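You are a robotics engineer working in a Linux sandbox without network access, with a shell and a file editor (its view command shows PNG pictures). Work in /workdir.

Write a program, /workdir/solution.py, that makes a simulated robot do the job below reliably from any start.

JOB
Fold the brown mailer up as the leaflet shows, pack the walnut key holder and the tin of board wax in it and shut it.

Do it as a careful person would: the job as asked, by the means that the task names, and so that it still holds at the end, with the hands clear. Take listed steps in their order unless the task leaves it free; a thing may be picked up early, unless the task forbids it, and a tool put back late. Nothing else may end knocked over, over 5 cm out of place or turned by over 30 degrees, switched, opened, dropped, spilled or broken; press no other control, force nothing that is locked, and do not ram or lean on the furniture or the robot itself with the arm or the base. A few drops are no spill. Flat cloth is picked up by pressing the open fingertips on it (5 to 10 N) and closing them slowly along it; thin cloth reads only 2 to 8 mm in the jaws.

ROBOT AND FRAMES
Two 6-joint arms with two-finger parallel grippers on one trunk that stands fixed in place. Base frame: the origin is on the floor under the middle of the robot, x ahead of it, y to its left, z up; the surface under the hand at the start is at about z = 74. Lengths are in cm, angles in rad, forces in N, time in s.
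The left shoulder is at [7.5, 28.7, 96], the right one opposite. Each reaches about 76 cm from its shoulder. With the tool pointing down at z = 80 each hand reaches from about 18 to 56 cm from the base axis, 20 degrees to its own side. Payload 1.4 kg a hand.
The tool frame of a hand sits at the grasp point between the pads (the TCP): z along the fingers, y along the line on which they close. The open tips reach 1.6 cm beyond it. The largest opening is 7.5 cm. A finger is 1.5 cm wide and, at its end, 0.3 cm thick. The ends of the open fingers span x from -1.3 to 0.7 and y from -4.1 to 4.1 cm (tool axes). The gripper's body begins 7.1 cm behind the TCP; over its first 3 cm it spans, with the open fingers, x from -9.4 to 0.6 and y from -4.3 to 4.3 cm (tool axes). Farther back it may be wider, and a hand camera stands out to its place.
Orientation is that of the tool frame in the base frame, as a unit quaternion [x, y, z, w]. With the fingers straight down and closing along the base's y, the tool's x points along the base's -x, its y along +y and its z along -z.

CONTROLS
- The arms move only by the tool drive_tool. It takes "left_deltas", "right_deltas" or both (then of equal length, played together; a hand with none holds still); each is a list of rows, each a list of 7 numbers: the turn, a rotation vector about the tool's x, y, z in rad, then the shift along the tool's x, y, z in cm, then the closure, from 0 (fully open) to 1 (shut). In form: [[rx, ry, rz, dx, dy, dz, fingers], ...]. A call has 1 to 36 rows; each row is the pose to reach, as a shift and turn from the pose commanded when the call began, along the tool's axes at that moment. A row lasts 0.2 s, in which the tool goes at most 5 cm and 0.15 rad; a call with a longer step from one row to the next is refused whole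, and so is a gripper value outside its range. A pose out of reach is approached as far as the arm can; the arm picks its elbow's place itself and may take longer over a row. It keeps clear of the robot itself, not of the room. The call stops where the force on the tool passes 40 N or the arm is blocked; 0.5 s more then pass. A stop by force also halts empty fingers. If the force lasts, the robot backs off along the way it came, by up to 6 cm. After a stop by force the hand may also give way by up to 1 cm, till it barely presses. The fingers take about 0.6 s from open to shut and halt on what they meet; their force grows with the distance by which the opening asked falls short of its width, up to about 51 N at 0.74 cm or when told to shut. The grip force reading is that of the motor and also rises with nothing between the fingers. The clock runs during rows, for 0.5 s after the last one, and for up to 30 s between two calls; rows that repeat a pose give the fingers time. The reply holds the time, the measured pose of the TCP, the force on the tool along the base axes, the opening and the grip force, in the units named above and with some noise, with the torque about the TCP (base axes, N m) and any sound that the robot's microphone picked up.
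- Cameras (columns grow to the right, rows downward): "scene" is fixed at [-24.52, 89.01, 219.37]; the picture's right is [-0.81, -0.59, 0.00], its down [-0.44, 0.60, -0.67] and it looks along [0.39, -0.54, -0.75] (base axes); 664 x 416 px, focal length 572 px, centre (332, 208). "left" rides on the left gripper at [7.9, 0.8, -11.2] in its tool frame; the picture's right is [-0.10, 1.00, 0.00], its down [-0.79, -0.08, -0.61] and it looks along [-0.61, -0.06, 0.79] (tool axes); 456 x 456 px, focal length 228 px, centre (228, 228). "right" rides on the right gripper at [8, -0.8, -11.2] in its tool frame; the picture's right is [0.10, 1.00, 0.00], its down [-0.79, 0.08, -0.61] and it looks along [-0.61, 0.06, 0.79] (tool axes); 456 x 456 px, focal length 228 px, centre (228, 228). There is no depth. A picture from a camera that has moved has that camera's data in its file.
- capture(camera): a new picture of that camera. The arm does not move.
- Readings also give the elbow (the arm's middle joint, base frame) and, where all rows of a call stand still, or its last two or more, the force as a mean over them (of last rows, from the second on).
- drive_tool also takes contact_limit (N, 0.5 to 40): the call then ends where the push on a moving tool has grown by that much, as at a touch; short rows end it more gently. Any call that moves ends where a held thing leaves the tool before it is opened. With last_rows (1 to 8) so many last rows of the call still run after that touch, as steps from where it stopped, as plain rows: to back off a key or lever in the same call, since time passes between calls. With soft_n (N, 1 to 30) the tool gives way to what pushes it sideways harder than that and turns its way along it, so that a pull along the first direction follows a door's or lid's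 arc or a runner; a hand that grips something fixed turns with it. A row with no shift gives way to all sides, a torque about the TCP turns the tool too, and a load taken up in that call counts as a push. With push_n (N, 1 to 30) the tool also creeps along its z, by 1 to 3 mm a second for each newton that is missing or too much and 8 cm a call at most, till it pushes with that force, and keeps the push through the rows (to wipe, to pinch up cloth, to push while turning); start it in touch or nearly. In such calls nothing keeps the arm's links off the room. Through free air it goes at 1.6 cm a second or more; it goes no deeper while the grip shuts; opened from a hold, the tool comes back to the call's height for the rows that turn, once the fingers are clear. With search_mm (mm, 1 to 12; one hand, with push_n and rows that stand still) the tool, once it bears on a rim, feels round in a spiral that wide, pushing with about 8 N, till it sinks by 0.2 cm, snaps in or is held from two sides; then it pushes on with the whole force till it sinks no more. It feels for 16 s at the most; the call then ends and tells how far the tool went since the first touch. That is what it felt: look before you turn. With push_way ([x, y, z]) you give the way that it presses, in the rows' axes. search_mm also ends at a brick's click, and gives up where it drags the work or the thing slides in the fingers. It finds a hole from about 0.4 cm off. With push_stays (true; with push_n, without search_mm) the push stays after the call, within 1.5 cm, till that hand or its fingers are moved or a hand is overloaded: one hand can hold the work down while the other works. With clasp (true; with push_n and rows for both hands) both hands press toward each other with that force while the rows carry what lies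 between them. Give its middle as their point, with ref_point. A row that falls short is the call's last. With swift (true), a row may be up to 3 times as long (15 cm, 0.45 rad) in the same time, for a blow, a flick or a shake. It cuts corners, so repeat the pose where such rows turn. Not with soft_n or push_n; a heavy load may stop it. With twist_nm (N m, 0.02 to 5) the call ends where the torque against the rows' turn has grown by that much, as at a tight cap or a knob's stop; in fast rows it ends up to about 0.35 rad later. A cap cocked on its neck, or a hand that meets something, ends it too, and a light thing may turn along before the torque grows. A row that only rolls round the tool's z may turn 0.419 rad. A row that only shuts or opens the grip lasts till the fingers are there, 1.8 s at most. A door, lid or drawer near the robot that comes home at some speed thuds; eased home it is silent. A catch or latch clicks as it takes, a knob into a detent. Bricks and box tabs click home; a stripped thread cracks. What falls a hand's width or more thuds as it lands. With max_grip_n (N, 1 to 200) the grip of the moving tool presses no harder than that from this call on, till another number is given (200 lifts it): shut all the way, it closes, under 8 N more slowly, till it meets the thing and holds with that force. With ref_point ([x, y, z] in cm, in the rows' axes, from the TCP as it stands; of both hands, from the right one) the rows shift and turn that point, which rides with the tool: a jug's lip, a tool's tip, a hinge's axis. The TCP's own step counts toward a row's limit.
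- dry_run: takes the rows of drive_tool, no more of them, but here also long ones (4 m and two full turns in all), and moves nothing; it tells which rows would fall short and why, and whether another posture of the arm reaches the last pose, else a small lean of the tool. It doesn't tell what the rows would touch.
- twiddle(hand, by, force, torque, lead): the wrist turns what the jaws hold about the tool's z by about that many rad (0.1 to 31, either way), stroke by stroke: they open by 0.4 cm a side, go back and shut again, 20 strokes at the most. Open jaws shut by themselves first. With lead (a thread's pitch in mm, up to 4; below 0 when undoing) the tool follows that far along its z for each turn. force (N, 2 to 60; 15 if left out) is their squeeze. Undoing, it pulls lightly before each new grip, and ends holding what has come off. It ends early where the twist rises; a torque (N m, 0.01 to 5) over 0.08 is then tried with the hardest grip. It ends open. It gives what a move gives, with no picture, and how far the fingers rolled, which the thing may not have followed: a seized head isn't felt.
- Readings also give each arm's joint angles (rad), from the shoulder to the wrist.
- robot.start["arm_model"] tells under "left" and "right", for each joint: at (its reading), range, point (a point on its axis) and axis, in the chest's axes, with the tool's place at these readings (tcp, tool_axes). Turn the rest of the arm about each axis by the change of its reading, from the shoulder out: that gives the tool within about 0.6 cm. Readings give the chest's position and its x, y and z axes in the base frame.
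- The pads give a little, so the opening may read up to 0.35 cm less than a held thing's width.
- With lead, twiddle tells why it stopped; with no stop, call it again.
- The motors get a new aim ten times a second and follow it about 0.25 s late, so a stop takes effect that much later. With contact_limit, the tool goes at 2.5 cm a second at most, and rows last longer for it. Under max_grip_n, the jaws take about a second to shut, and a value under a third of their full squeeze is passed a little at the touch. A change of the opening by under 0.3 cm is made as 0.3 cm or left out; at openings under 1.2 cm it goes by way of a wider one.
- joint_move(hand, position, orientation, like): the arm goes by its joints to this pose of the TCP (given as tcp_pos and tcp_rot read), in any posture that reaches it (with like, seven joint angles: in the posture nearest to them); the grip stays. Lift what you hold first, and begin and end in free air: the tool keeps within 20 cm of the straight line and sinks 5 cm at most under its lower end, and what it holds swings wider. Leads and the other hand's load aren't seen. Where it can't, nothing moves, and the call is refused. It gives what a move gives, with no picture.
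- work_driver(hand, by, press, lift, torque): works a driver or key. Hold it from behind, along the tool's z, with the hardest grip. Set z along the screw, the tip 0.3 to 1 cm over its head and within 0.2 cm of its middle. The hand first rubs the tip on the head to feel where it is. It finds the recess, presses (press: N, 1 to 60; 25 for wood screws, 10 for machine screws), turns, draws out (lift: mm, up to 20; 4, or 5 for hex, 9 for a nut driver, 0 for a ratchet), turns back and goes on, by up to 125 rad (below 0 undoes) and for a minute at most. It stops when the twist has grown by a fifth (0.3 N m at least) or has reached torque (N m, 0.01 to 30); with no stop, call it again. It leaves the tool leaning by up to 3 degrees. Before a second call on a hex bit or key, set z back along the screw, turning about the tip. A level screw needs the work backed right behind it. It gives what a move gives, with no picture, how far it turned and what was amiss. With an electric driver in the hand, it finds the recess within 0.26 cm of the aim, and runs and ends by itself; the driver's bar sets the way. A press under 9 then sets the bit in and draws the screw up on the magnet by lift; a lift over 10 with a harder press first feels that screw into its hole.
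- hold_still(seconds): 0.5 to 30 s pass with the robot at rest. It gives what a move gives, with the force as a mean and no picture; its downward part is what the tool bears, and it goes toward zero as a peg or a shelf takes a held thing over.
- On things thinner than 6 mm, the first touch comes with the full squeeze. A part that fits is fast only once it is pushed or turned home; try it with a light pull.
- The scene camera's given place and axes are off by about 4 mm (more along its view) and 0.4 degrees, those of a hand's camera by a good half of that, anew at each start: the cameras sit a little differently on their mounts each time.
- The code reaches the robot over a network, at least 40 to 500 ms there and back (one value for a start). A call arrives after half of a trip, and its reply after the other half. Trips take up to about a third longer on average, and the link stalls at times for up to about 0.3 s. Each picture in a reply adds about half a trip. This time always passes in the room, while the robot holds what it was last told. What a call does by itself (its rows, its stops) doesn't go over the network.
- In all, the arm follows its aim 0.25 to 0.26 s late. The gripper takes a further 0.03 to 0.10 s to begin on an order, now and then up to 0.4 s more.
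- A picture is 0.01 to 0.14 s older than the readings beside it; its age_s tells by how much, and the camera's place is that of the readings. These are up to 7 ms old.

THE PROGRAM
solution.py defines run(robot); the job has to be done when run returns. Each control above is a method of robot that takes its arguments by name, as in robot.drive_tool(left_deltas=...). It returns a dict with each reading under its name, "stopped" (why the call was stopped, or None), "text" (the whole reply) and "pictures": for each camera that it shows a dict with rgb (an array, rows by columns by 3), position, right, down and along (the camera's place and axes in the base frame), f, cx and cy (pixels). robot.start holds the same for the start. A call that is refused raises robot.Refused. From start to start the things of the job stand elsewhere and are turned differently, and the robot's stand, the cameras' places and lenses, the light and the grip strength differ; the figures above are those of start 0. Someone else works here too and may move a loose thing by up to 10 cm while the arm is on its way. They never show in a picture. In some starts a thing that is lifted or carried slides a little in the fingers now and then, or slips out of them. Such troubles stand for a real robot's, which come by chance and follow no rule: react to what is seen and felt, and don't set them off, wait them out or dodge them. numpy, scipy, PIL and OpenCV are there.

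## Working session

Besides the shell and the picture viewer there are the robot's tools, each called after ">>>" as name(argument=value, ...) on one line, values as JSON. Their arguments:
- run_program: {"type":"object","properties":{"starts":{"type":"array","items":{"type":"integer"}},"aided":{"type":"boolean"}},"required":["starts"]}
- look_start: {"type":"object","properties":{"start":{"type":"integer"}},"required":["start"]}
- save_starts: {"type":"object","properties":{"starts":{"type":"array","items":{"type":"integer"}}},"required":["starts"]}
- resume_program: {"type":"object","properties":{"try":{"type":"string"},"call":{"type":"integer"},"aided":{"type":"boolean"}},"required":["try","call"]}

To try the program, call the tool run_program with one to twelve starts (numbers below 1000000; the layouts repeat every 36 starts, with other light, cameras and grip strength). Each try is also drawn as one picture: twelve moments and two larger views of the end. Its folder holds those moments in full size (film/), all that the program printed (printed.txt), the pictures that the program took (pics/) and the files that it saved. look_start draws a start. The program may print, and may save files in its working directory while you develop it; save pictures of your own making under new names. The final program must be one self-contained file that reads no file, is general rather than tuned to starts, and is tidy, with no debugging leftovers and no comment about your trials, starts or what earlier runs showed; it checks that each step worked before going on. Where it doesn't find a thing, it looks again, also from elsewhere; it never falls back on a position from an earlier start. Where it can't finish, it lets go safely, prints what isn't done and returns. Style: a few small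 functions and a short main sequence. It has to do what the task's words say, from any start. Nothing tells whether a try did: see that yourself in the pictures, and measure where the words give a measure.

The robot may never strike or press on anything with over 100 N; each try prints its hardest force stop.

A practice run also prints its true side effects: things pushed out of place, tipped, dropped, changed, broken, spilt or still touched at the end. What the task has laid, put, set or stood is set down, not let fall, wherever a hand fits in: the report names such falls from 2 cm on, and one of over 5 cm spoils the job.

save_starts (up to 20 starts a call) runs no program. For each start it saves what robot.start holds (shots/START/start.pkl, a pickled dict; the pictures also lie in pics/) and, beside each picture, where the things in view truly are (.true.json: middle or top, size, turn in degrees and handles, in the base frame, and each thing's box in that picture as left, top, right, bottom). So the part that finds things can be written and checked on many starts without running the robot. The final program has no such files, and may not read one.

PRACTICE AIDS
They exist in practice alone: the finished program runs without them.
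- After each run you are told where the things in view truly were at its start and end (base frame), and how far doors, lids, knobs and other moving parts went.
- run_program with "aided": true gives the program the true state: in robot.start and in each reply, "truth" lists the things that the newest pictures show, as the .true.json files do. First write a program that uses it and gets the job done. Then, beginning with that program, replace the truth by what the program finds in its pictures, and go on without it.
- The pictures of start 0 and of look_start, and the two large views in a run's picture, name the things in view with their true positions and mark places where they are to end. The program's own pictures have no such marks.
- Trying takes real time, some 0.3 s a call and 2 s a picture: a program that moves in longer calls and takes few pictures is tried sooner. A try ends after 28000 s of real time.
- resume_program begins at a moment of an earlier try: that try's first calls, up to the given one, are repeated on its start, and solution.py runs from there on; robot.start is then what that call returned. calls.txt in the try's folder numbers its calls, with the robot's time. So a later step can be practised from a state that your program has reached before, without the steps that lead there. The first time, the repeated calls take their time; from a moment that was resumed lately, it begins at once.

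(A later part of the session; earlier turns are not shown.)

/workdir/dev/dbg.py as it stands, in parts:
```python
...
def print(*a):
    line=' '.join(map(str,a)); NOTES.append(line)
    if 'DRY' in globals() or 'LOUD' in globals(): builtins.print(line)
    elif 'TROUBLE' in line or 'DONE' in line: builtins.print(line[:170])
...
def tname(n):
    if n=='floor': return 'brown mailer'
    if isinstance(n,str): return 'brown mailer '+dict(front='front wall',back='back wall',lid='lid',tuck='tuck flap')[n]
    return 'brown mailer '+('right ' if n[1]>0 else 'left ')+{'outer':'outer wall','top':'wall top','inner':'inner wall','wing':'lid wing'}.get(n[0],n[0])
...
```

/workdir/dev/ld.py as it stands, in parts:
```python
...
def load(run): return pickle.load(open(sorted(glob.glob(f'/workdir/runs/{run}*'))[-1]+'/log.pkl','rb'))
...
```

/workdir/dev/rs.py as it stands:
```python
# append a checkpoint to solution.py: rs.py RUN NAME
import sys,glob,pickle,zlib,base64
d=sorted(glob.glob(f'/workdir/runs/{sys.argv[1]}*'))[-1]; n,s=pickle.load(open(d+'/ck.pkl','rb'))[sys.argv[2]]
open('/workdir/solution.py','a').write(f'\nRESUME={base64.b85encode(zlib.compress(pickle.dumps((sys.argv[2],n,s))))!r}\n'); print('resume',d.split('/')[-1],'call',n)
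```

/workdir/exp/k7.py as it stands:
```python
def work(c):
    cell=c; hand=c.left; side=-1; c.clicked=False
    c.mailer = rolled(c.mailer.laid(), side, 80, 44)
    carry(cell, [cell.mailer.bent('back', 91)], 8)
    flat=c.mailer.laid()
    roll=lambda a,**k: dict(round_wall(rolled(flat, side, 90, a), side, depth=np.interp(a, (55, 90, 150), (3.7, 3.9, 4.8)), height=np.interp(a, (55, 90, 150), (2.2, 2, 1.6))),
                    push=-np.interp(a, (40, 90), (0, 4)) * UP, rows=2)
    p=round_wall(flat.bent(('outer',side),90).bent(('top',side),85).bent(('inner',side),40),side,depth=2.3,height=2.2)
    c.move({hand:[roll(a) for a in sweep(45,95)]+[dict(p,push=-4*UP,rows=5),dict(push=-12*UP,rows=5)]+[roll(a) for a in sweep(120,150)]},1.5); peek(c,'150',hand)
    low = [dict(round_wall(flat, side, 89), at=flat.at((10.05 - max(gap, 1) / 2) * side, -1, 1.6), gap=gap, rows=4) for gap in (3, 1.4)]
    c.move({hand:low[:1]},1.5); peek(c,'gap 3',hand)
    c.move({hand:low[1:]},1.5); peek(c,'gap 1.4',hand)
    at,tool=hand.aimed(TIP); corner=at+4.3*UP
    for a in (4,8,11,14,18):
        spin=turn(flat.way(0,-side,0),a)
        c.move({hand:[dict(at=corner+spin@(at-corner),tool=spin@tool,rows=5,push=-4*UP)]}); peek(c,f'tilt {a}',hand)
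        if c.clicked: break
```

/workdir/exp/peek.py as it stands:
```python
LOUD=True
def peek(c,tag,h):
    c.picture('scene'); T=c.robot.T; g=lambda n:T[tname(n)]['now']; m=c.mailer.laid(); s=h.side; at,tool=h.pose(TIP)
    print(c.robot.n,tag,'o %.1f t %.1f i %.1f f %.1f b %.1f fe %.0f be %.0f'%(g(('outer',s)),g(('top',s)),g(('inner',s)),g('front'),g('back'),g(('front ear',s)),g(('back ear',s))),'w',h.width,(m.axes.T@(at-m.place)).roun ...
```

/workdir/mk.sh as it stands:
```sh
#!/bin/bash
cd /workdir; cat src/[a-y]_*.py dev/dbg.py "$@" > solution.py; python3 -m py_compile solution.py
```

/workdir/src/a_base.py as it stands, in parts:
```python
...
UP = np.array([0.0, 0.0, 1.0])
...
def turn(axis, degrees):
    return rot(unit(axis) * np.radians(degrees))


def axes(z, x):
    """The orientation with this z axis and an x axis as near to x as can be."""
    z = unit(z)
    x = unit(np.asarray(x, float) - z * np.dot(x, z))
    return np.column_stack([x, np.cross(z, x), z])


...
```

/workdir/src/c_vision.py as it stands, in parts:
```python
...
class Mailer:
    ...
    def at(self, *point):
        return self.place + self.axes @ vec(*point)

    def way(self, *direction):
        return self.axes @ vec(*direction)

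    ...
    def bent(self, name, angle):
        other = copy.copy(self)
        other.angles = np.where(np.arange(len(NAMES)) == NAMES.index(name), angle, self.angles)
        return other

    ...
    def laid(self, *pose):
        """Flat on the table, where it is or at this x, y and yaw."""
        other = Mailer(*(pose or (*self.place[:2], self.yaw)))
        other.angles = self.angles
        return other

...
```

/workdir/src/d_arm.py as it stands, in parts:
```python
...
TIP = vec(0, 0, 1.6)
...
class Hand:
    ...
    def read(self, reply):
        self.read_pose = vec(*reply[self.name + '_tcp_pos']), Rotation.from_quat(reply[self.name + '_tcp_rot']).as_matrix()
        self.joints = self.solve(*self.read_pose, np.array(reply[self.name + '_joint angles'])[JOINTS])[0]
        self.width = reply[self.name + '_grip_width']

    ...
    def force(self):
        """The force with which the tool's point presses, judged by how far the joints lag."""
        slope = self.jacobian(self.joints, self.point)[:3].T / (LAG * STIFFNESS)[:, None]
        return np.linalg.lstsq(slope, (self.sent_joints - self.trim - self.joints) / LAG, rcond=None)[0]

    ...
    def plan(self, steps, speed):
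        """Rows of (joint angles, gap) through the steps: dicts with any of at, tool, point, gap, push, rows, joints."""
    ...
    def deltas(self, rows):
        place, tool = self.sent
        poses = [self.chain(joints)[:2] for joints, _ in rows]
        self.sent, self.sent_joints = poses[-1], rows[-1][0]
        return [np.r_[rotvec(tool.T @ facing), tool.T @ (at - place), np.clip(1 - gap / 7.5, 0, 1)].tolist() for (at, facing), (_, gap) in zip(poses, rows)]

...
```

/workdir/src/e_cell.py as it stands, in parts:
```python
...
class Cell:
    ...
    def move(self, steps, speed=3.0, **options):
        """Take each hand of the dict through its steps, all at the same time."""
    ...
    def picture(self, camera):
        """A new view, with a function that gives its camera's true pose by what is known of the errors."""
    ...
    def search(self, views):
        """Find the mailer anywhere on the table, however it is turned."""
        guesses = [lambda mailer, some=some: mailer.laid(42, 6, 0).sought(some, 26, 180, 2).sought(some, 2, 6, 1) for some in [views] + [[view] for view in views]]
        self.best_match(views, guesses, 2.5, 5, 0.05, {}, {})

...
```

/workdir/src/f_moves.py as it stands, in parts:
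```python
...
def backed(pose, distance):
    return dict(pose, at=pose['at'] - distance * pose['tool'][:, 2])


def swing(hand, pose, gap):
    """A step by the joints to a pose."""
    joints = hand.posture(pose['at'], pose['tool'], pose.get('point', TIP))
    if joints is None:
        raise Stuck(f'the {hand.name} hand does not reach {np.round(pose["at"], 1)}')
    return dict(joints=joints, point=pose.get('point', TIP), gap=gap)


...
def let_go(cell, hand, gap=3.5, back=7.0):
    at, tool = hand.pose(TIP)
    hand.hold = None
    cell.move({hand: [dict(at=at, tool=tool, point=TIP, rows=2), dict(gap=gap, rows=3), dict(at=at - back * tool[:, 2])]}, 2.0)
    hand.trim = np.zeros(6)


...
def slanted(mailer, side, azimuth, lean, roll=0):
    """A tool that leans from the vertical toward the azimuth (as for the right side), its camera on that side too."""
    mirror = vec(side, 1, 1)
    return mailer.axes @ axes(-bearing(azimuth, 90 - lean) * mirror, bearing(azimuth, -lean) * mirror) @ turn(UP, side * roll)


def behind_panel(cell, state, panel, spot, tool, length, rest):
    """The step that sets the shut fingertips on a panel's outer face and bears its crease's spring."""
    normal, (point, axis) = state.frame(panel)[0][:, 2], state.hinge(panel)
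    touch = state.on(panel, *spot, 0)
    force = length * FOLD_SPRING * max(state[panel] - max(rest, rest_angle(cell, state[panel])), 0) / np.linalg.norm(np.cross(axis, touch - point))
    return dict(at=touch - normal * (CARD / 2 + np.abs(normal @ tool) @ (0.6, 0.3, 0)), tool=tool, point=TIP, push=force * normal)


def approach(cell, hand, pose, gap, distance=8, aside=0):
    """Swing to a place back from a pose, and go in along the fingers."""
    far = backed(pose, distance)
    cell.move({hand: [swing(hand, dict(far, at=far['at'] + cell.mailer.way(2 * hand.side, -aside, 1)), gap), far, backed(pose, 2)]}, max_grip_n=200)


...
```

>>> resume_program(try="077_start21", call=281, aided=true)

```text
start 21: the program ran to its end; ended at 563 s after 19 calls; force stops 0; side effects: order box right back ear is still touched; order box left side is still touched; order box left inner is still touched; picture: runs/084_start21/film.png
truly, at the start (base frame, cm): brown mailer middle [45.2, 4.4, 74.1], turned 102.0 degrees; walnut key holder middle [40.9, 31.3, 74.9], turned -176.0 degrees; brown mailer inside top [44.8, 4.4, 74.3], turned 102.0 degrees; tin of board wax middle [48.1, -31.6, 74.9], turned -64.0 degrees; brown mailer right back ear middle [34.0, 14.5, 74.1], turned to 0.0 degrees (shut 90.0, open 0.0); brown mailer right wall top middle [41.8, 20.6, 74.1], turned to 0.0 degrees (shut 90.0, open 0.0); brown mailer right inner wall middle [41.1, 24.0, 74.1], turned to 0.0 degrees (shut 90.0, open 0.0); brown mailer right outer wall middle [42.5, 17.2, 74.1], turned to -0.0 degrees (shut 90.0, open 0.0); brown mailer right lid wing middle [25.3, 11.6, 74.1], turned to 0.0 degrees (shut 90.0, open 0.0); brown mailer right front ear middle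 [51.5, 18.1, 74.1], turned to -0.0 degrees (shut 90.0, open 0.0); brown mailer back wall middle [36.3, 2.6, 74.1], turned to -0.0 degrees (shut 90.0, open 0.0); brown mailer lid middle [27.6, 0.8, 74.1], turned to -0.0 degrees (shut 90.0, open 0.0); brown mailer front wall middle [54.0, 6.3, 74.1], turned to 0.0 degrees (shut 90.0, open 0.0); brown mailer tuck flap middle [19.2, -0.9, 74.1], turned to -0.0 degrees (shut 90.0, open 0.0); brown mailer left back ear middle [38.9, -9.2, 74.1], turned to 0.0 degrees (shut 90.0, open 0.0); brown mailer left lid wing middle [29.7, -10.0, 74.1], turned to 0.0 degrees (shut 90.0, open 0.0)
truly, at the end (base frame, cm): brown mailer middle [40.6, 7.8, 74.3], turned -89.0 degrees; walnut key holder middle [34.5, 46.1, 74.9], turned 179.0 degrees; tin of board wax middle [48.1, -31.6, 74.9], turned -64.0 degrees; brown mailer left outer wall middle [40.5, 17.6, 77.6], turned to 90.4 degrees (shut 90.0, open 0.0); brown mailer left inner wall middle [40.5, 16.9, 77.9], turned to 110.9 degrees (shut 90.0, open 0.0); brown mailer right back ear middle [44.0, -1.6, 77.1], turned to 91.2 degrees (shut 90.0, open 0.0); brown mailer left front ear middle [36.9, 17.2, 77.7], turned to 90.0 degrees (shut 90.0, open 0.0); brown mailer left wall top middle [40.5, 17.1, 80.9], turned to 69.1 degrees (shut 90.0, open 0.0); brown mailer left back ear middle [43.7, 17.3, 77.4], turned to 90.0 degrees (shut 90.0, open 0.0); brown mailer right front ear middle [37.2, -2.2, 77.4], turned to 81.3 degrees (shut 90.0, open 0.0); brown mailer right outer wall middle [40.8, -5.2, 74.1], turned to 0.9 degrees (shut 90.0, open 0.0); brown mailer right wall top middle [40.9, -8.7, 74.2], turned to 0.0 degrees (shut 90.0, open 0.0); brown mailer right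 lid wing middle [46.6, -3.3, 86.2], turned to 0.1 degrees (shut 90.0, open 0.0); brown mailer back wall middle [46.5, 7.8, 77.5], turned to 91.2 degrees (shut 90.0, open 0.0); brown mailer front wall middle [34.4, 7.6, 77.4], turned to 84.7 degrees (shut 90.0, open 0.0); brown mailer right inner wall middle [41.0, -12.1, 74.2], turned to 0.0 degrees (shut 90.0, open 0.0)
truly, parts that move: brown mailer right back ear turns from 90 (shut) to 0 (open) degrees: 0 at the start, 0 to 96 on the way, 91.2 at the end; brown mailer right wall top turns from 90 (shut) to 0 (open) degrees: 0 at the start, 0 to 0 on the way, 0 at the end; brown mailer right inner wall turns from 90 (shut) to 0 (open) degrees: 0 at the start, 0 to 0 on the way, 0 at the end; brown mailer right outer wall turns from 90 (shut) to 0 (open) degrees: -0 at the start, -0 to 0.9 on the way, 0.9 at the end; brown mailer right lid wing turns from 90 (shut) to 0 (open) degrees: 0 at the start, 0 to 0.1 on the way, 0.1 at the end; brown mailer right front ear turns from 90 (shut) to 0 (open) degrees: -0 at the start, -0 to 81.4 on the way, 81.3 at the end; brown mailer back wall turns from 90 (shut) to 0 (open) degrees: -0 at the start, -0 to 91.4 on the way, 91.2 at the end; brown mailer lid turns from 90 (shut) to 0 (open) degrees: -0 at the start, -0 to -0 on the way, -0 at the end
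285 150 o 89.0 t 83.9 i 82.3 f 84.7 b 91.2 fe 89 be 90 w 3.42 [-8.2 -2.   1.1] [-1. -0. -1.] tilt -12 False
287 gap 3 o 89.0 t 83.4 i 83.4 f 84.7 b 91.2 fe 89 be 90 w 3.01 [-8.2 -1.5  1.1] [-1.  0.  1.] tilt -1 False
290 gap 1.4 o 89.7 t 69.5 i 107.2 f 84.7 b 91.3 fe 90 be 90 w 1.28 [-8.9 -0.9  1.2] [-1. -1.  3.] tilt -2 False
292 tilt 4 o 89.8 t 69.5 i 108.0 f 84.7 b 91.3 fe 90 be 90 w 1.25 [-8.8 -1.   1.2] [-2. -2.  2.] tilt 0 False
294 tilt 8 o 90.0 t 69.4 i 110.6 f 84.7 b 91.3 fe 90 be 90 w 1.25 [-9.  -1.1  1.3] [-2. -2.  3.] tilt 3 False
296 tilt 11 o 90.0 t 69.4 i 110.7 f 84.7 b 91.3 fe 90 be 90 w 1.34 [-9.  -1.1  1.2] [-2. -2.  5.] tilt 6 False
298 tilt 14 o 90.4 t 69.3 i 110.7 f 84.7 b 91.3 fe 90 be 90 w 1.38 [-9.1 -1.1  1.3] [-2. -3.  7.] tilt 8 False
300 tilt 18 o 90.4 t 69.1 i 110.9 f 84.7 b 91.2 fe 90 be 90 w 1.28 [-9.  -0.9  1.5] [-2. -4. 13.] tilt 9 False
DONE
```

```bash
cd /workdir; cat > exp/k8.py <<'E'
def work(c):
    cell=c; hand=c.left; side=-1; c.clicked=False; flat=c.mailer.laid(); o=c.right
    let_go(c,o); peek(c,'free',hand)
    st=lambda a: behind_panel(c, flat.bent('front',a), 'front', (2,-10.8), slanted(flat,1,-50,30,-60), 19, 84)
    approach(c,o,st(60),0)
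    c.move({hand:[dict(rows=4)]},max_grip_n=3); peek(c,'grip 3',hand)
    c.move({o:[st(70),st(85),st(95)]},1); peek(c,'front',hand)
    c.move({o:[st(110)]},1); peek(c,'front+',hand)
    if not c.clicked: c.move({hand:[dict(push=-19*UP,rows=5),dict(push=-19*UP,rows=3)]},1.5); peek(c,'press',hand)
    if not c.clicked:
        c.move({hand:[dict(rows=4)],o:[backed(st(70),6),dict(at=flat.at(4,-6,14))]})
        pose=dict(at=flat.at(-9.2,3.6,6.6),tool=slanted(flat,1,0,58),point=TIP)
        c.move({o:[swing(o,dict(pose,at=pose['at']+flat.way(8,0,6)),0),dict(pose,at=pose['at']+flat.way(0.5,0,1.5))]}); peek(c,'over',hand); c.picture('right')
        for f in (4,10,18,26):
            c.move({o:[dict(pose,push=-f*UP,rows=5)]},1); peek(c,f'top {f}',hand); print(flat.axes.T@(o.pose()[0]-flat.place),o.force())
            if c.clicked: break
E
./mk.sh exp/peek.py exp/k8.py; python3 dev/rs.py 077_start21 shut@284
```

```text
resume 077_start21 call 284
```

>>> resume_program(try="077_start21", call=284, aided=true)

```text
start 21: the program ran to its end; ended at 570 s after 16 calls; force stops 0; side effects: order box left side is still touched; order box left inner is still touched; order box lid is still touched; picture: runs/085_start21/film.png
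truly, at the start (base frame, cm): brown mailer middle [45.2, 4.4, 74.1], turned 102.0 degrees; walnut key holder middle [40.9, 31.3, 74.9], turned -176.0 degrees; brown mailer inside top [44.8, 4.4, 74.3], turned 102.0 degrees; tin of board wax middle [48.1, -31.6, 74.9], turned -64.0 degrees; brown mailer right back ear middle [34.0, 14.5, 74.1], turned to 0.0 degrees (shut 90.0, open 0.0); brown mailer right wall top middle [41.8, 20.6, 74.1], turned to 0.0 degrees (shut 90.0, open 0.0); brown mailer right inner wall middle [41.1, 24.0, 74.1], turned to 0.0 degrees (shut 90.0, open 0.0); brown mailer right outer wall middle [42.5, 17.2, 74.1], turned to -0.0 degrees (shut 90.0, open 0.0); brown mailer right lid wing middle [25.3, 11.6, 74.1], turned to 0.0 degrees (shut 90.0, open 0.0); brown mailer right front ear middle [51.5, 18.1, 74.1], turned to -0.0 degrees (shut 90.0, open 0.0); brown mailer back wall middle [36.3, 2.6, 74.1], turned to -0.0 degrees (shut 90.0, open 0.0); brown mailer lid middle [27.6, 0.8, 74.1], turned to -0.0 degrees (shut 90.0, open 0.0); brown mailer front wall middle [54.0, 6.3, 74.1], turned to 0.0 degrees (shut 90.0, open 0.0); brown mailer tuck flap middle [19.2, -0.9, 74.1], turned to -0.0 degrees (shut 90.0, open 0.0); brown mailer left back ear middle [38.9, -9.2, 74.1], turned to 0.0 degrees (shut 90.0, open 0.0); brown mailer left lid wing middle [29.7, -10.0, 74.1], turned to 0.0 degrees (shut 90.0, open 0.0)
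truly, at the end (base frame, cm): brown mailer middle [39.9, 9.1, 74.5], turned -91.0 degrees; walnut key holder middle [34.5, 46.1, 74.9], turned 179.0 degrees; brown mailer inside top [40.3, 9.1, 74.6], turned -91.0 degrees; tin of board wax middle [48.1, -31.6, 74.9], turned -64.0 degrees; brown mailer left front ear middle [36.9, 18.6, 77.6], turned to 89.7 degrees (shut 90.0, open 0.0); brown mailer left outer wall middle [40.1, 18.9, 77.8], turned to 90.1 degrees (shut 90.0, open 0.0); brown mailer left inner wall middle [40.1, 18.3, 78.1], turned to 113.5 degrees (shut 90.0, open 0.0); brown mailer lid middle [47.9, 8.8, 86.2], turned to -4.8 degrees (shut 90.0, open 0.0); brown mailer left wall top middle [40.1, 18.5, 81.1], turned to 66.4 degrees (shut 90.0, open 0.0); brown mailer left back ear middle [43.8, 18.5, 77.9], turned to 89.7 degrees (shut 90.0, open 0.0); brown mailer back wall middle [46.2, 8.9, 77.5], turned to 82.6 degrees (shut 90.0, open 0.0); brown mailer left lid wing middle [48.2, 19.8, 86.4], turned to -0.6 degrees (shut 90.0, open 0.0); brown mailer front wall middle [34.1, 9.2, 77.7], turned to 91.2 degrees (shut 90.0, open 0.0); brown mailer tuck flap middle [49.9, 8.6, 94.5], turned to 0.1 degrees (shut 90.0, open 0.0); brown mailer right lid wing middle [47.7, -2.3, 86.1], turned to 0.1 degrees (shut 90.0, open 0.0); brown mailer right back ear middle [43.4, -1.0, 77.6], turned to 77.9 degrees (shut 90.0, open 0.0)
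truly, parts that move: brown mailer right back ear turns from 90 (shut) to 0 (open) degrees: 0 at the start, 0 to 89.3 on the way, 77.9 at the end; brown mailer right wall top turns from 90 (shut) to 0 (open) degrees: 0 at the start, 0 to 0 on the way, 0 at the end; brown mailer right inner wall turns from 90 (shut) to 0 (open) degrees: 0 at the start, 0 to 0 on the way, 0 at the end; brown mailer right outer wall turns from 90 (shut) to 0 (open) degrees: -0 at the start, -0 to 0.7 on the way, 0 at the end; brown mailer right lid wing turns from 90 (shut) to 0 (open) degrees: 0 at the start, 0 to 0.1 on the way, 0.1 at the end; brown mailer right front ear turns from 90 (shut) to 0 (open) degrees: -0 at the start, -0 to 81.3 on the way, 81.2 at the end; brown mailer back wall turns from 90 (shut) to 0 (open) degrees: -0 at the start, -0 to 91.3 on the way, 82.6 at the end; brown mailer lid turns from 90 (shut) to 0 (open) degrees: -0 at the start, -5 to -0 on the way, -4.8 at the end
286 free o 90.0 t 68.4 i 111.6 f 84.5 b 91.3 fe 90 be 88 w 0.83 [-9.3 -0.4  2.2] [ 1.  2. -7.] tilt -0 False
289 grip 3 o 90.0 t 68.2 i 111.8 f 84.5 b 91.3 fe 90 be 88 w 0.9 [-9.4 -0.5  2.2] [ 1.  2. -5.] tilt -1 False
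291 front o 90.0 t 68.1 i 111.8 f 88.0 b 91.3 fe 90 be 88 w 0.9 [-9.4 -0.5  2.2] [ 1.  1. -5.] tilt -1 False
293 front+ o 90.1 t 67.7 i 112.2 f 90.4 b 91.3 fe 90 be 88 w 0.96 [-9.7 -0.3  2.2] [ 1.  1. -5.] tilt -0 False
295 press o 90.1 t 67.3 i 112.6 f 91.2 b 91.3 fe 90 be 88 w 1.06 [-10.1  -2.1   0.5] [ -0.  -2. -11.] tilt 0 False
[297] TROUBLE right hand out of reach, approached as far as the arm can: row 10 (row 10: the arm would meet the other arm; short by 1.7 cm and 0.0 rad) ['work:1758', 'move:658']
[300] end: [40.8  8.2  0.2] -91 t0 true [39.8  9.1  0.5] -91 t1 q[108  20] back=91/83 Rfe=80/81 Rbe=88/78 Lo=80/90 Lt=22/66 Li=22/114
```

```bash
cd /workdir; grep -h -E "\] (shut|pressed|squeez|press|low|tight|gap)" runs/0[3-7]*/printed.txt runs/0[3-7]*/notes.txt 2>/dev/null | grep -E "t=|[RL]t" | sed -E 's/(front|back|lid|[RL]fe|[RL]be)=/\1/g' | cut -c1-150 | awk '!s[$0]++' | tail -40; grep -l "SOUND" runs/*/printed.txt | wc -l
```

```text
[199] squeezed: [41.7  2.   0.2] -87 t0 true [42.4  1.6  0.1] -88 t0 q[125  18] front88/88 back57/62 Rfe79/78 Rbe75/76 Lfe79/93 Lbe79/91 Lo=90/90 Lt=9
[210] squeezed: [42.6  2.6  0.3] -88 t0 true [43.2  1.8  0.2] -89 t0 q[131   7] front88/85 back92/91 Rfe77/77 Rbe88/87 Lfe76/92 Lbe83/94 Lo=90/90 Lt=9
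[253] shut front88 back89 Rfe90 Rbe90 Ro=90 Rt=76 Ri=104 w 0.88 tip [ 9.2 -2.   1.2] F [ 0.  2. -3.] [43.0, 2.8, 74.3] -87.0
[255] pressed front88 back89 Rfe90 Rbe90 Ro=90 Rt=81 Ri=99 w 0.99 tip [ 9.2 -2.5  0.6] F [  2.  -0. -12.] [42.7, 2.7, 74.2] -88.0
[321] shut front90 back91 lid8 Rfe90 Rbe90 Ro=90 Rt=93 Ri=86 w 0.0 tip [ 5.2  5.7 12.7] F [-4.  1. -3.] [41.8, 3.9, 74.2] -115.0
[344] shut front90 back91 lid12 Lfe90 Lbe90 Lo=90 Lt=93 Li=86 w 0.0 tip [-4.9  5.  13. ] F [ 1.  0. -1.] [41.9, 3.9, 74.2] -65.0
[321] shut front89 back91 Rfe90 Rbe90 Ro=90 Rt=93 Ri=86 Rw=172 w 0.51 tip [ 6.   4.9 11.8] F [-4.  1. -1.] [42.8, 4.6, 74.2] -113.0
[344] shut front90 back91 Lfe90 Lbe90 Lo=90 Lt=93 Li=86 Lw=172 w 0.65 tip [-5.6  5.1 12.5] F [3. 0. 0.] [43.4, 4.2, 74.2] -68.0
[384] lowered: [42.3  5.3  0.3] -84 t1 true [42.8  5.1  0.1] -85 t0 q[248  30] front91/90 back90/90 lid50/49 tuck=47/66 Rfe78/90 Rbe87/90 Ro=90/90 Rt=
[394] shut front90 back91 lid86 tuck=50 Lfe90 Lbe90 Lo=90 Lt=93 Li=86 Lw=96 w 7.51 tip [-0.6 -6.4  6.1] F [ 2.  1. -5.] [47.0, 4.9, 74.1] -86.0
[397] pressed front91 back91 lid87 tuck=29 Lfe90 Lbe90 Lo=90 Lt=93 Li=86 Lw=96 w 7.51 tip [-0.7 -6.3  5.7] F [  1.   0. -23.] [47.0, 4.9, 74.1] -86.0
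[383] lowered: [42.9  5.6  0.2] -85 t1 true [43.4  5.3  0.1] -85 t0 q[260  10] front91/90 back90/91 lid48/48 tuck=57/61 Rfe78/90 Rbe87/90 Ro=90/90 Rt=
[394] shut front89 back90 lid56 tuck=56 Lfe90 Lbe90 Lo=90 Lt=93 Li=86 Lw=96 w 7.51 tip [ 0.5 -3.1  9.9] F [  7.   5. -18.] [42.9, 5.2, 74.9] -93.0
[383] lowered: [42.2  5.3  0.2] -87 t1 true [42.7  5.1  0.1] -87 t0 q[258  22] front91/90 back90/91 lid45/45 tuck=59/64 Rfe78/90 Rbe87/90 Ro=90/90 Rt=
[398] shut front89 back91 lid86 tuck=93 Lfe90 Lbe90 Lo=90 Lt=93 Li=86 Lw=96 w 5.2 tip [-0.8 -5.1  6. ] F [ 1.  2. -7.] [42.5, 5.8, 74.1] -99.0
[400] pressed front89 back91 lid91 tuck=88 Lfe90 Lbe90 Lo=90 Lt=93 Li=86 Lw=96 w 5.2 tip [-1.  -5.6  5.3] F [ 1.  1. -7.] [42.4, 5.9, 74.1] -99.0
[402] pressed front89 back91 lid91 tuck=88 Lfe90 Lbe90 Lo=90 Lt=93 Li=86 Lw=96 w 5.24 tip [-1.  -5.6  5.3] F [  0.   0. -11.] [42.4, 5.9, 74.1] -99.0
[404] pressed front89 back91 lid91 tuck=88 Lfe90 Lbe90 Lo=90 Lt=93 Li=86 Lw=96 w 5.24 tip [-1.  -5.5  5.3] F [ -0.  -0. -16.] [42.4, 5.9, 74.1] -99.0
[233] shut front85 back92 Lfe89 Lbe79 w 0.22 tip [-9.3 -1.2  1.4] F [-0. -1.  1.] [45.2, 9.9, 74.2] -111.0
[235] pressed front92 back91 Lfe90 Lbe79 w 0.32 tip [-9.1 -1.7  0.3] F [ -1.  -2. -11.] [44.9, 10.0, 74.1] -110.0
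[236] shut front86 back91 Lfe90 Lbe90 Lo=90 Lt=71 Li=110 w 0.87 tip [-9.2 -0.   2.1] F [-0. -2.  1.] [41.4, 8.5, 74.2] -92.0
[238] pressed front88 back91 Lfe90 Lbe90 Lo=90 Lt=80 Li=100 w 0.98 tip [-9.  -0.5  1.5] F [ -1.  -2. -12.] [41.2, 8.5, 74.1] -91.0
[275] shut front87 back88 lid-6 Rfe90 Rbe90 Ro=90 Rt=72 Ri=109 w 0.85 tip [ 9.5 -1.3  1.6] F [-1.  2. -3.] [40.2, 8.2, 74.2] -89.0
[277] pressed front88 back88 lid-6 Rfe90 Rbe90 Ro=90 Rt=81 Ri=99 w 0.95 tip [ 9.4 -1.6  0.4] F [  2.  -1. -10.] [40.2, 8.2, 74.1] -89.0
[352] shut front89 back91 Rfe90 Rbe90 Ro=90 Rt=82 Ri=98 Rw=172 w 0.56 tip [ 6.1  5.4 12.3] F [-5.  1. -4.] [41.4, 2.5, 74.1] -109.0
[375] shut front90 back91 lid-4 Rfe90 Rbe90 Ro=90 Rt=82 Ri=98 Rw=172 w 0.67 tip [ 5.6  5.2 12.8] F [-5.  2. -4.] [40.5, 2.2, 74.1] -109.0
[398] shut front90 back91 lid-4 Rfe90 Rbe90 Ro=90 Rt=82 Ri=98 Rw=172 w 0.71 tip [ 5.5  5.4 13. ] F [-5.  2. -5.] [40.3, 2.2, 74.1] -110.0
[421] shut front90 back91 lid-4 Rfe90 Rbe90 Ro=90 Rt=82 Ri=98 Rw=172 w 0.72 tip [ 5.4  5.4 13.1] F [-5.  2. -5.] [39.9, 2.2, 74.1] -111.0
[414] lowered: [41.   8.6  0.1] -104 t0 true [41.4  8.6  0.1] -104 t0 q[247   8] lid45/45 tuck=60/61 Rt=90/82 Ri=90/98 Rw=87/96 Lt=90/77 Li=90/102 Lw=
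3
```

```bash
cd /workdir; cat > exp/k9.py <<'E'
def work(c):
    cell=c; hand=c.left; side=-1; c.clicked=False; flat=c.mailer.laid(); o=c.right
    let_go(c,o)
    st=lambda a: behind_panel(c, flat.bent('front',a), 'front', (2,-10.8), slanted(flat,1,-50,30,-60), 19, 84)
    approach(c,o,st(60),0)
    c.move({hand:[dict(rows=4)]},max_grip_n=4)
    c.move({o:[st(70),st(85),st(105)]},1); peek(c,'front',hand)
    at,tool=hand.pose(TIP); corner=at+4.3*UP
    c.move({hand:[dict(at=at,tool=tool,rows=5)]},max_grip_n=12)
    for a in (10,20):
        spin=turn(flat.way(0,-side,0),a)
        c.move({hand:[dict(at=corner+spin@(at-corner),tool=spin@tool,rows=6,push=-6*UP)]}); peek(c,f'tilt {a}',hand)
        if c.clicked: return
    c.move({hand:[dict(at=at,tool=turn(flat.way(1,0,0),12)@tool,rows=6)],o:[backed(st(70),6),dict(at=flat.at(6,-4,14),tool=slanted(flat,1,0,50))]},max_grip_n=25); peek(c,'back',hand)
    good=[]
    for v,lean,az,roll in product((2.5,4.2),(50,65),(0,-25),(0,90,-90)):
        pose=dict(at=flat.at(-9.3,v,5.5),tool=slanted(flat,1,az,lean,roll),point=TIP)
        h=copy.deepcopy(o)
        try: r=c.robot.dry_run(right_deltas=h.deltas(h.plan([pose],3))[-1:])
        except Stuck: continue
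        m=re.search(r'short by [\d.]+',r['text']); print(v,lean,az,roll,m and m[0],'other arm' in r['text'])
        if not m and roll==0: good.append(dict(pose,at=pose['at']+1.1*UP))
    pose=good[-1]
    c.move({o:[dict(pose,at=pose['at']+flat.way(8,0,5),gap=0),dict(pose,at=pose['at']+flat.way(0.5,0,1.5))]}); peek(c,'over',hand); c.picture('right')
    c.move({hand:[dict(rows=4)]},max_grip_n=4)
    for f in (4,10,18,26):
        c.move({o:[dict(pose,push=-f*UP,rows=5)]},1); peek(c,f'top {f}',hand); print(flat.axes.T@(o.pose()[0]-flat.place),o.force())
        if c.clicked: break
E
./mk.sh exp/peek.py exp/k9.py; python3 dev/rs.py 077_start21 shut@284
```

```text
resume 077_start21 call 284
```

>>> resume_program(try="077_start21", call=284, aided=true)

```text
start 21: the program ran to its end; ended at 564 s after 10 calls; force stops 0; side effects: order box front is still touched; order box left side is still touched; order box left inner is still touched; picture: runs/086_start21/film.png
truly, at the start (base frame, cm): brown mailer middle [45.2, 4.4, 74.1], turned 102.0 degrees; walnut key holder middle [40.9, 31.3, 74.9], turned -176.0 degrees; brown mailer inside top [44.8, 4.4, 74.3], turned 102.0 degrees; tin of board wax middle [48.1, -31.6, 74.9], turned -64.0 degrees; brown mailer right back ear middle [34.0, 14.5, 74.1], turned to 0.0 degrees (shut 90.0, open 0.0); brown mailer right wall top middle [41.8, 20.6, 74.1], turned to 0.0 degrees (shut 90.0, open 0.0); brown mailer right inner wall middle [41.1, 24.0, 74.1], turned to 0.0 degrees (shut 90.0, open 0.0); brown mailer right outer wall middle [42.5, 17.2, 74.1], turned to -0.0 degrees (shut 90.0, open 0.0); brown mailer right lid wing middle [25.3, 11.6, 74.1], turned to 0.0 degrees (shut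 90.0, open 0.0); brown mailer right front ear middle [51.5, 18.1, 74.1], turned to -0.0 degrees (shut 90.0, open 0.0); brown mailer back wall middle [36.3, 2.6, 74.1], turned to -0.0 degrees (shut 90.0, open 0.0); brown mailer lid middle [27.6, 0.8, 74.1], turned to -0.0 degrees (shut 90.0, open 0.0); brown mailer front wall middle [54.0, 6.3, 74.1], turned to 0.0 degrees (shut 90.0, open 0.0); brown mailer tuck flap middle [19.2, -0.9, 74.1], turned to -0.0 degrees (shut 90.0, open 0.0); brown mailer left back ear middle [38.9, -9.2, 74.1], turned to 0.0 degrees (shut 90.0, open 0.0); brown mailer left lid wing middle [29.7, -10.0, 74.1], turned to 0.0 degrees (shut 90.0, open 0.0)
truly, at the end (base frame, cm): brown mailer middle [40.9, 8.5, 74.2], turned -91.0 degrees; walnut key holder middle [34.5, 46.1, 74.9], turned 179.0 degrees; brown mailer inside top [41.3, 8.4, 74.3], turned -91.0 degrees; tin of board wax middle [48.1, -31.6, 74.9], turned -64.0 degrees; brown mailer left inner wall middle [41.0, 17.6, 77.6], turned to 112.2 degrees (shut 90.0, open 0.0); brown mailer left outer wall middle [41.0, 18.3, 77.3], turned to 90.2 degrees (shut 90.0, open 0.0); brown mailer left front ear middle [37.8, 18.0, 77.1], turned to 89.7 degrees (shut 90.0, open 0.0); brown mailer left wall top middle [41.0, 17.9, 80.6], turned to 67.7 degrees (shut 90.0, open 0.0); brown mailer front wall middle [35.1, 8.5, 77.3], turned to 90.6 degrees (shut 90.0, open 0.0); brown mailer right front ear middle [37.6, -1.4, 77.1], turned to 81.3 degrees (shut 90.0, open 0.0); brown mailer left lid wing middle [46.8, 19.4, 86.3], turned to -0.6 degrees (shut 90.0, open 0.0); brown mailer back wall middle [46.8, 8.4, 77.3], turned to 91.3 degrees (shut 90.0, open 0.0); brown mailer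 right back ear middle [44.1, -1.6, 77.1], turned to 78.1 degrees (shut 90.0, open 0.0); brown mailer right outer wall middle [40.8, -4.5, 74.2], turned to 0.4 degrees (shut 90.0, open 0.0); brown mailer lid middle [46.7, 8.4, 86.2], turned to -1.3 degrees (shut 90.0, open 0.0); brown mailer right lid wing middle [46.6, -2.6, 86.3], turned to 0.1 degrees (shut 90.0, open 0.0)
truly, parts that move: brown mailer right back ear turns from 90 (shut) to 0 (open) degrees: 0 at the start, 0 to 89.3 on the way, 78.1 at the end; brown mailer right wall top turns from 90 (shut) to 0 (open) degrees: 0 at the start, 0 to 0 on the way, 0 at the end; brown mailer right inner wall turns from 90 (shut) to 0 (open) degrees: 0 at the start, 0 to 0 on the way, 0 at the end; brown mailer right outer wall turns from 90 (shut) to 0 (open) degrees: -0 at the start, -0 to 0.7 on the way, 0.4 at the end; brown mailer right lid wing turns from 90 (shut) to 0 (open) degrees: 0 at the start, 0 to 0.1 on the way, 0.1 at the end; brown mailer right front ear turns from 90 (shut) to 0 (open) degrees: -0 at the start, -0 to 81.3 on the way, 81.3 at the end; brown mailer back wall turns from 90 (shut) to 0 (open) degrees: -0 at the start, -0 to 91.3 on the way, 91.3 at the end; brown mailer lid turns from 90 (shut) to 0 (open) degrees: -0 at the start, -1.4 to -0 on the way, -1.3 at the end
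289 front o 90.1 t 67.9 i 112.0 f 90.0 b 91.3 fe 90 be 88 w 0.93 [-9.6 -0.4  2.2] [ 1.  2. -5.] tilt -0 False
[291] TROUBLE left hand out of reach, approached as far as the arm can: row 3 (row 3: the arm would meet the other arm; short by 0.4 cm and 0.035 rad) ['work:1757', 'move:658']
[294] end: [40.8  8.2  0.2] -91 t0 true [40.9  8.5  0.2] -91 t0 q[108  20] Rfe=80/81 Rbe=88/78 Lo=80/90 Lt=22/68 Li=22/112
```

```bash
cd /workdir; cat > exp/peek.py <<'E'
LOUD=True
def peek(c,tag,h):
    c.picture('scene'); T=c.robot.T; g=lambda n:T[tname(n)]['now']; m=c.mailer.laid(); s=h.side; at,tool=h.pose(TIP); o,t,i=g(('outer',s)),g(('top',s)),g(('inner',s)); S=lambda a:np.sin(np.radians(a))
    print(c.robot.n,tag,'o %.1f t %.1f i %.1f f %.1f b %.1f u %.2f'%(o,t,i,g('front'),g('back'),9.82+6.3*S(90-o)-.67*S(t+o-90)+6.4*S(o+t+i-270)),'w',h.width,'z %.1f'%(at[2]-74),'tilt %.0f'%np.degrees((m.axes.T@tool)[0,2]*s),'CLICK'*c.clicked)
E
python3 - <<'E'
s=open('/workdir/exp/k7.py').read()
s=s.replace("(4,8,11,14,18)","(3,4,5,6,7,8,9,6,4,3,2,1,0,-1,-2,-3)").replace("rows=5,push=-4*UP)","rows=2,push=-4*UP)").replace("dict(push=-12*UP,rows=5)","dict(push=-16*UP,rows=5)")
open('/workdir/exp/k10.py','w').write(s)
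E
./mk.sh exp/peek.py exp/k10.py; python3 dev/rs.py 077_start21 stood@281
```

```text
resume 077_start21 call 281
```

>>> resume_program(try="077_start21", call=281, aided=true)

```text
start 21: the program ran to its end; ended at 580 s after 41 calls; force stops 0; side effects: order box right back ear is still touched; order box left inner is still touched; picture: runs/087_start21/film.png
truly, at the start (base frame, cm): brown mailer middle [45.2, 4.4, 74.1], turned 102.0 degrees; walnut key holder middle [40.9, 31.3, 74.9], turned -176.0 degrees; brown mailer inside top [44.8, 4.4, 74.3], turned 102.0 degrees; tin of board wax middle [48.1, -31.6, 74.9], turned -64.0 degrees; brown mailer right back ear middle [34.0, 14.5, 74.1], turned to 0.0 degrees (shut 90.0, open 0.0); brown mailer right wall top middle [41.8, 20.6, 74.1], turned to 0.0 degrees (shut 90.0, open 0.0); brown mailer right inner wall middle [41.1, 24.0, 74.1], turned to 0.0 degrees (shut 90.0, open 0.0); brown mailer right outer wall middle [42.5, 17.2, 74.1], turned to -0.0 degrees (shut 90.0, open 0.0); brown mailer right lid wing middle [25.3, 11.6, 74.1], turned to 0.0 degrees (shut 90.0, open 0.0); brown mailer right front ear middle [51.5, 18.1, 74.1], turned to -0.0 degrees (shut 90.0, open 0.0); brown mailer back wall middle [36.3, 2.6, 74.1], turned to -0.0 degrees (shut 90.0, open 0.0); brown mailer lid middle [27.6, 0.8, 74.1], turned to -0.0 degrees (shut 90.0, open 0.0); brown mailer front wall middle [54.0, 6.3, 74.1], turned to 0.0 degrees (shut 90.0, open 0.0); brown mailer tuck flap middle [19.2, -0.9, 74.1], turned to -0.0 degrees (shut 90.0, open 0.0); brown mailer left back ear middle [38.9, -9.2, 74.1], turned to 0.0 degrees (shut 90.0, open 0.0); brown mailer left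 lid wing middle [29.7, -10.0, 74.1], turned to 0.0 degrees (shut 90.0, open 0.0)
truly, at the end (base frame, cm): brown mailer middle [41.2, 8.0, 74.1], turned -92.0 degrees; walnut key holder middle [34.5, 46.1, 74.9], turned 179.0 degrees; tin of board wax middle [48.1, -31.6, 74.9], turned -64.0 degrees; brown mailer left front ear middle [38.1, 17.6, 77.4], turned to 89.6 degrees (shut 90.0, open 0.0); brown mailer right back ear middle [44.0, -1.8, 77.1], turned to 87.3 degrees (shut 90.0, open 0.0); brown mailer left outer wall middle [41.6, 17.8, 77.3], turned to 89.9 degrees (shut 90.0, open 0.0); brown mailer left inner wall middle [41.6, 17.1, 77.6], turned to 108.8 degrees (shut 90.0, open 0.0); brown mailer right front ear middle [37.2, -1.8, 77.4], turned to 81.3 degrees (shut 90.0, open 0.0); brown mailer right outer wall middle [40.7, -5.0, 74.2], turned to 0.6 degrees (shut 90.0, open 0.0); brown mailer left wall top middle [41.6, 17.5, 80.6], turned to 69.4 degrees (shut 90.0, open 0.0); brown mailer left back ear middle [44.8, 17.3, 77.1], turned to 89.6 degrees (shut 90.0, open 0.0); brown mailer right wall top middle [40.5, -8.5, 74.2], turned to 0.0 degrees (shut 90.0, open 0.0); brown mailer right lid wing middle [46.5, -3.3, 86.3], turned to 0.1 degrees (shut 90.0, open 0.0); brown mailer front wall middle [35.1, 8.2, 77.3], turned to 85.3 degrees (shut 90.0, open 0.0); brown mailer back wall middle [47.0, 7.7, 77.3], turned to 91.3 degrees (shut 90.0, open 0.0); brown mailer right inner wall middle [40.4, -11.9, 74.3], turned to 0.0 degrees (shut 90.0, open 0.0)
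truly, parts that move: brown mailer right back ear turns from 90 (shut) to 0 (open) degrees: 0 at the start, 0 to 95.8 on the way, 87.3 at the end; brown mailer right wall top turns from 90 (shut) to 0 (open) degrees: 0 at the start, 0 to 0 on the way, 0 at the end; brown mailer right inner wall turns from 90 (shut) to 0 (open) degrees: 0 at the start, 0 to 0 on the way, 0 at the end; brown mailer right outer wall turns from 90 (shut) to 0 (open) degrees: -0 at the start, -0 to 0.8 on the way, 0.6 at the end; brown mailer right lid wing turns from 90 (shut) to 0 (open) degrees: 0 at the start, 0 to 0.1 on the way, 0.1 at the end; brown mailer right front ear turns from 90 (shut) to 0 (open) degrees: -0 at the start, -0 to 81.4 on the way, 81.3 at the end; brown mailer back wall turns from 90 (shut) to 0 (open) degrees: -0 at the start, -0 to 91.3 on the way, 91.3 at the end; brown mailer lid turns from 90 (shut) to 0 (open) degrees: -0 at the start, -0 to -0 on the way, -0 at the end
284 150 o 89.1 t 94.0 i 68.4 f 85.1 b 91.2 u 7.22 w 3.46 z 1.7 tilt -13 
287 gap 3 o 89.1 t 94.6 i 66.2 f 85.3 b 91.2 u 7.05 w 2.98 z 1.7 tilt -2 
290 gap 1.4 o 89.9 t 69.4 i 109.1 f 85.3 b 91.3 u 9.03 w 1.41 z 1.6 tilt -1 
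292 tilt 3 o 89.8 t 69.6 i 107.9 f 85.3 b 91.3 u 8.91 w 1.44 z 1.3 tilt 1 
294 tilt 4 o 89.8 t 69.5 i 107.9 f 85.3 b 91.3 u 8.90 w 1.44 z 1.2 tilt 1 
296 tilt 5 o 89.8 t 69.5 i 107.9 f 85.3 b 91.3 u 8.90 w 1.44 z 1.2 tilt 2 
298 tilt 6 o 89.8 t 69.5 i 107.9 f 85.3 b 91.3 u 8.90 w 1.44 z 1.2 tilt 2 
300 tilt 7 o 89.8 t 69.5 i 107.9 f 85.3 b 91.3 u 8.90 w 1.44 z 1.2 tilt 3 
302 tilt 8 o 89.9 t 69.6 i 109.9 f 85.3 b 91.3 u 9.14 w 1.47 z 1.0 tilt 5 
304 tilt 9 o 89.9 t 69.6 i 109.9 f 85.3 b 91.3 u 9.14 w 1.47 z 1.0 tilt 5 
306 tilt 6 o 89.9 t 69.2 i 109.7 f 85.3 b 91.3 u 9.07 w 1.44 z 0.9 tilt 3 
308 tilt 4 o 89.9 t 69.2 i 109.7 f 85.3 b 91.3 u 9.07 w 1.44 z 0.9 tilt 2 
310 tilt 3 o 89.9 t 69.2 i 109.7 f 85.3 b 91.3 u 9.07 w 1.44 z 0.9 tilt 2 
312 tilt 2 o 89.9 t 69.2 i 109.7 f 85.3 b 91.3 u 9.07 w 1.47 z 0.8 tilt 1 
314 tilt 1 o 89.9 t 69.2 i 109.7 f 85.3 b 91.3 u 9.07 w 1.44 z 0.8 tilt -0 
316 tilt 0 o 89.9 t 69.2 i 109.7 f 85.3 b 91.3 u 9.07 w 1.44 z 0.9 tilt -0 
318 tilt -1 o 89.9 t 69.4 i 108.8 f 85.3 b 91.3 u 8.99 w 1.47 z 0.8 tilt -1 
320 tilt -2 o 89.9 t 69.4 i 108.8 f 85.3 b 91.3 u 8.99 w 1.47 z 0.8 tilt -2 
322 tilt -3 o 89.9 t 69.4 i 108.8 f 85.3 b 91.3 u 8.99 w 1.47 z 0.8 tilt -3 
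DONE
```

```bash
cd /workdir; cat > dev/tabs.py <<'E'
exec(open('/workdir/dev/ld.py').read())
S=lambda a:np.sin(np.radians(a))
for d in sorted(sum([glob.glob('runs/'+a+'*') for a in sys.argv[1:]],[])):
    try: L=pickle.load(open(d+'/log.pkl','rb'))[1:]
    except Exception: continue
    for s in(-1,1):
        last=None; out=[]
        for n,k,r in L:
            if n=='drive_tool' and 'click' in str(r.get('heard')): out.append(f"CLICK{r['n']}")
            if n=='capture':
                T={t['name']:t for t in r.get('truth',[])}
                try: o,t,i=[T[tname((x,s))]['now'] for x in('outer','top','inner')]
                except KeyError: continue
                if t+i>170 and (last is None or abs(t-last)>1.5):
                    last=t; out.append('%d: o%.1f t%.1f i%.1f u%.2f f%.0f'%(r['n'],o,t,i,9.82+6.3*S(90-o)-.67*S(t+o-90)+6.4*S(o+t+i-270),T.get('brown mailer front wall',{}).get('now',0)))
        if last: print(d[5:],s,' | '.join(out[:7]))
E
python3 dev/tabs.py 04 05 06 07 | cut -c1-260 | awk '{k=$0; sub(/^[^ ]+ /,"",k)} !s[k]++' | tail -32
```

```text
056_start9 -1 204: o90.0 t68.5 i111.6 u9.21 f83
057_start9 -1 203: o90.0 t69.1 i111.0 u9.21 f84 | 213: o89.9 t71.4 i108.7 u9.20 f84
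058_start9 -1 218: o89.8 t72.1 i107.0 u9.08 f0 | 222: o89.9 t77.8 i101.4 u9.08 f0 | CLICK223 | 224: o89.9 t80.0 i99.3 u9.08 f0 | 230: o89.6 t93.8 i85.6 u9.08 f0
060_start9 -1 234: o89.6 t93.8 i85.6 u9.08 f88 | CLICK254
060_start9 1 253: o89.8 t75.8 i104.5 u9.20 f88 | CLICK254 | 255: o89.7 t81.0 i99.3 u9.19 f88 | 264: o89.6 t93.2 i86.1 u9.07 f89
061_start9 -1 268: o89.6 t93.4 i86.0 u9.08 f0
061_start9 1 268: o89.6 t93.2 i86.1 u9.07 f0
062_start9 -1 306: o89.6 t93.4 i86.0 u9.08 f89
062_start9 1 311: o89.6 t93.2 i86.1 u9.07 f89
063_start9 -1 382: o89.6 t93.2 i86.2 u9.08 f90
063_start9 1 382: o89.6 t93.1 i86.3 u9.08 f90
072_start4 -1 236: o89.9 t70.6 i109.5 u9.20 f86 | CLICK237 | 238: o89.7 t80.2 i100.1 u9.19 f88 | 256: o90.4 t78.1 i102.2 u9.20 f88 | 263: o89.8 t76.2 i104.0 u9.19 f88 | CLICK276
072_start4 1 CLICK237 | 275: o89.9 t71.5 i108.7 u9.21 f87 | CLICK276 | 277: o89.7 t81.3 i99.0 u9.19 f88
073_start4 -1 337: o89.7 t76.6 i102.6 u9.08 f0
073_start4 1 355: o89.6 t81.8 i97.5 u9.08 f0
074_start4 -1 358: o89.7 t76.8 i102.4 u9.08 f90
074_start4 1 358: o89.6 t81.8 i97.5 u9.08 f90
076_start21 -1 CLICK295 | 298: o89.6 t80.4 i98.8 u9.07 f0 | 309: o89.6 t93.4 i85.9 u9.07 f0 | CLICK332 | 377: o89.6 t91.7 i87.7 u9.08 f89 | 434: o89.6 t89.3 i90.0 u9.07 f0
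076_start21 1 CLICK295 | CLICK332 | 335: o89.6 t81.3 i98.0 u9.08 f89 | 345: o89.6 t93.4 i85.9 u9.07 f0
076_start33 -1 CLICK225 | 228: o89.6 t81.2 i98.1 u9.08 f88 | 237: o89.6 t93.7 i85.7 u9.08 f0 | CLICK262 | 305: o89.6 t91.9 i87.5 u9.08 f0 | 365: o89.6 t89.9 i89.5 u9.08 f0
076_start33 1 CLICK225 | CLICK262 | 265: o89.6 t81.1 i98.1 u9.07 f89 | 275: o89.6 t93.1 i86.3 u9.08 f0 | 295: o89.6 t91.5 i87.9 u9.08 f89
077_start5 -1 CLICK290 | 293: o89.6 t81.0 i98.3 u9.08 f0 | 304: o89.6 t93.1 i86.3 u9.08 f0 | CLICK327 | 400: o89.6 t91.5 i87.8 u9.07 f90
077_start5 1 CLICK290 | CLICK327 | 330: o89.6 t82.2 i97.1 u9.08 f89 | 340: o89.6 t92.8 i86.6 u9.08 f0
077_start6 -1 CLICK237 | 240: o89.6 t81.1 i98.1 u9.07 f88 | 251: o89.6 t93.3 i86.0 u9.07 f0 | CLICK275
077_start6 1 CLICK237 | CLICK275 | 278: o89.6 t81.1 i98.2 u9.08 f89 | 288: o89.6 t90.0 i89.4 u9.08 f0
078_start21 -1 285: o90.0 t67.9 i112.1 u9.20 f84 | 291: o90.3 t61.3 i118.4 u9.20 f84 | 295: o90.3 t63.3 i116.5 u9.20 f84 | 297: o90.4 t60.2 i119.4 u9.19 f84
079_start21 -1 286: o89.9 t66.9 i110.3 u8.89 f84 | 294: o89.7 t61.1 i111.5 u8.41 f84 | 296: o89.7 t62.8 i110.2 u8.45 f84
```

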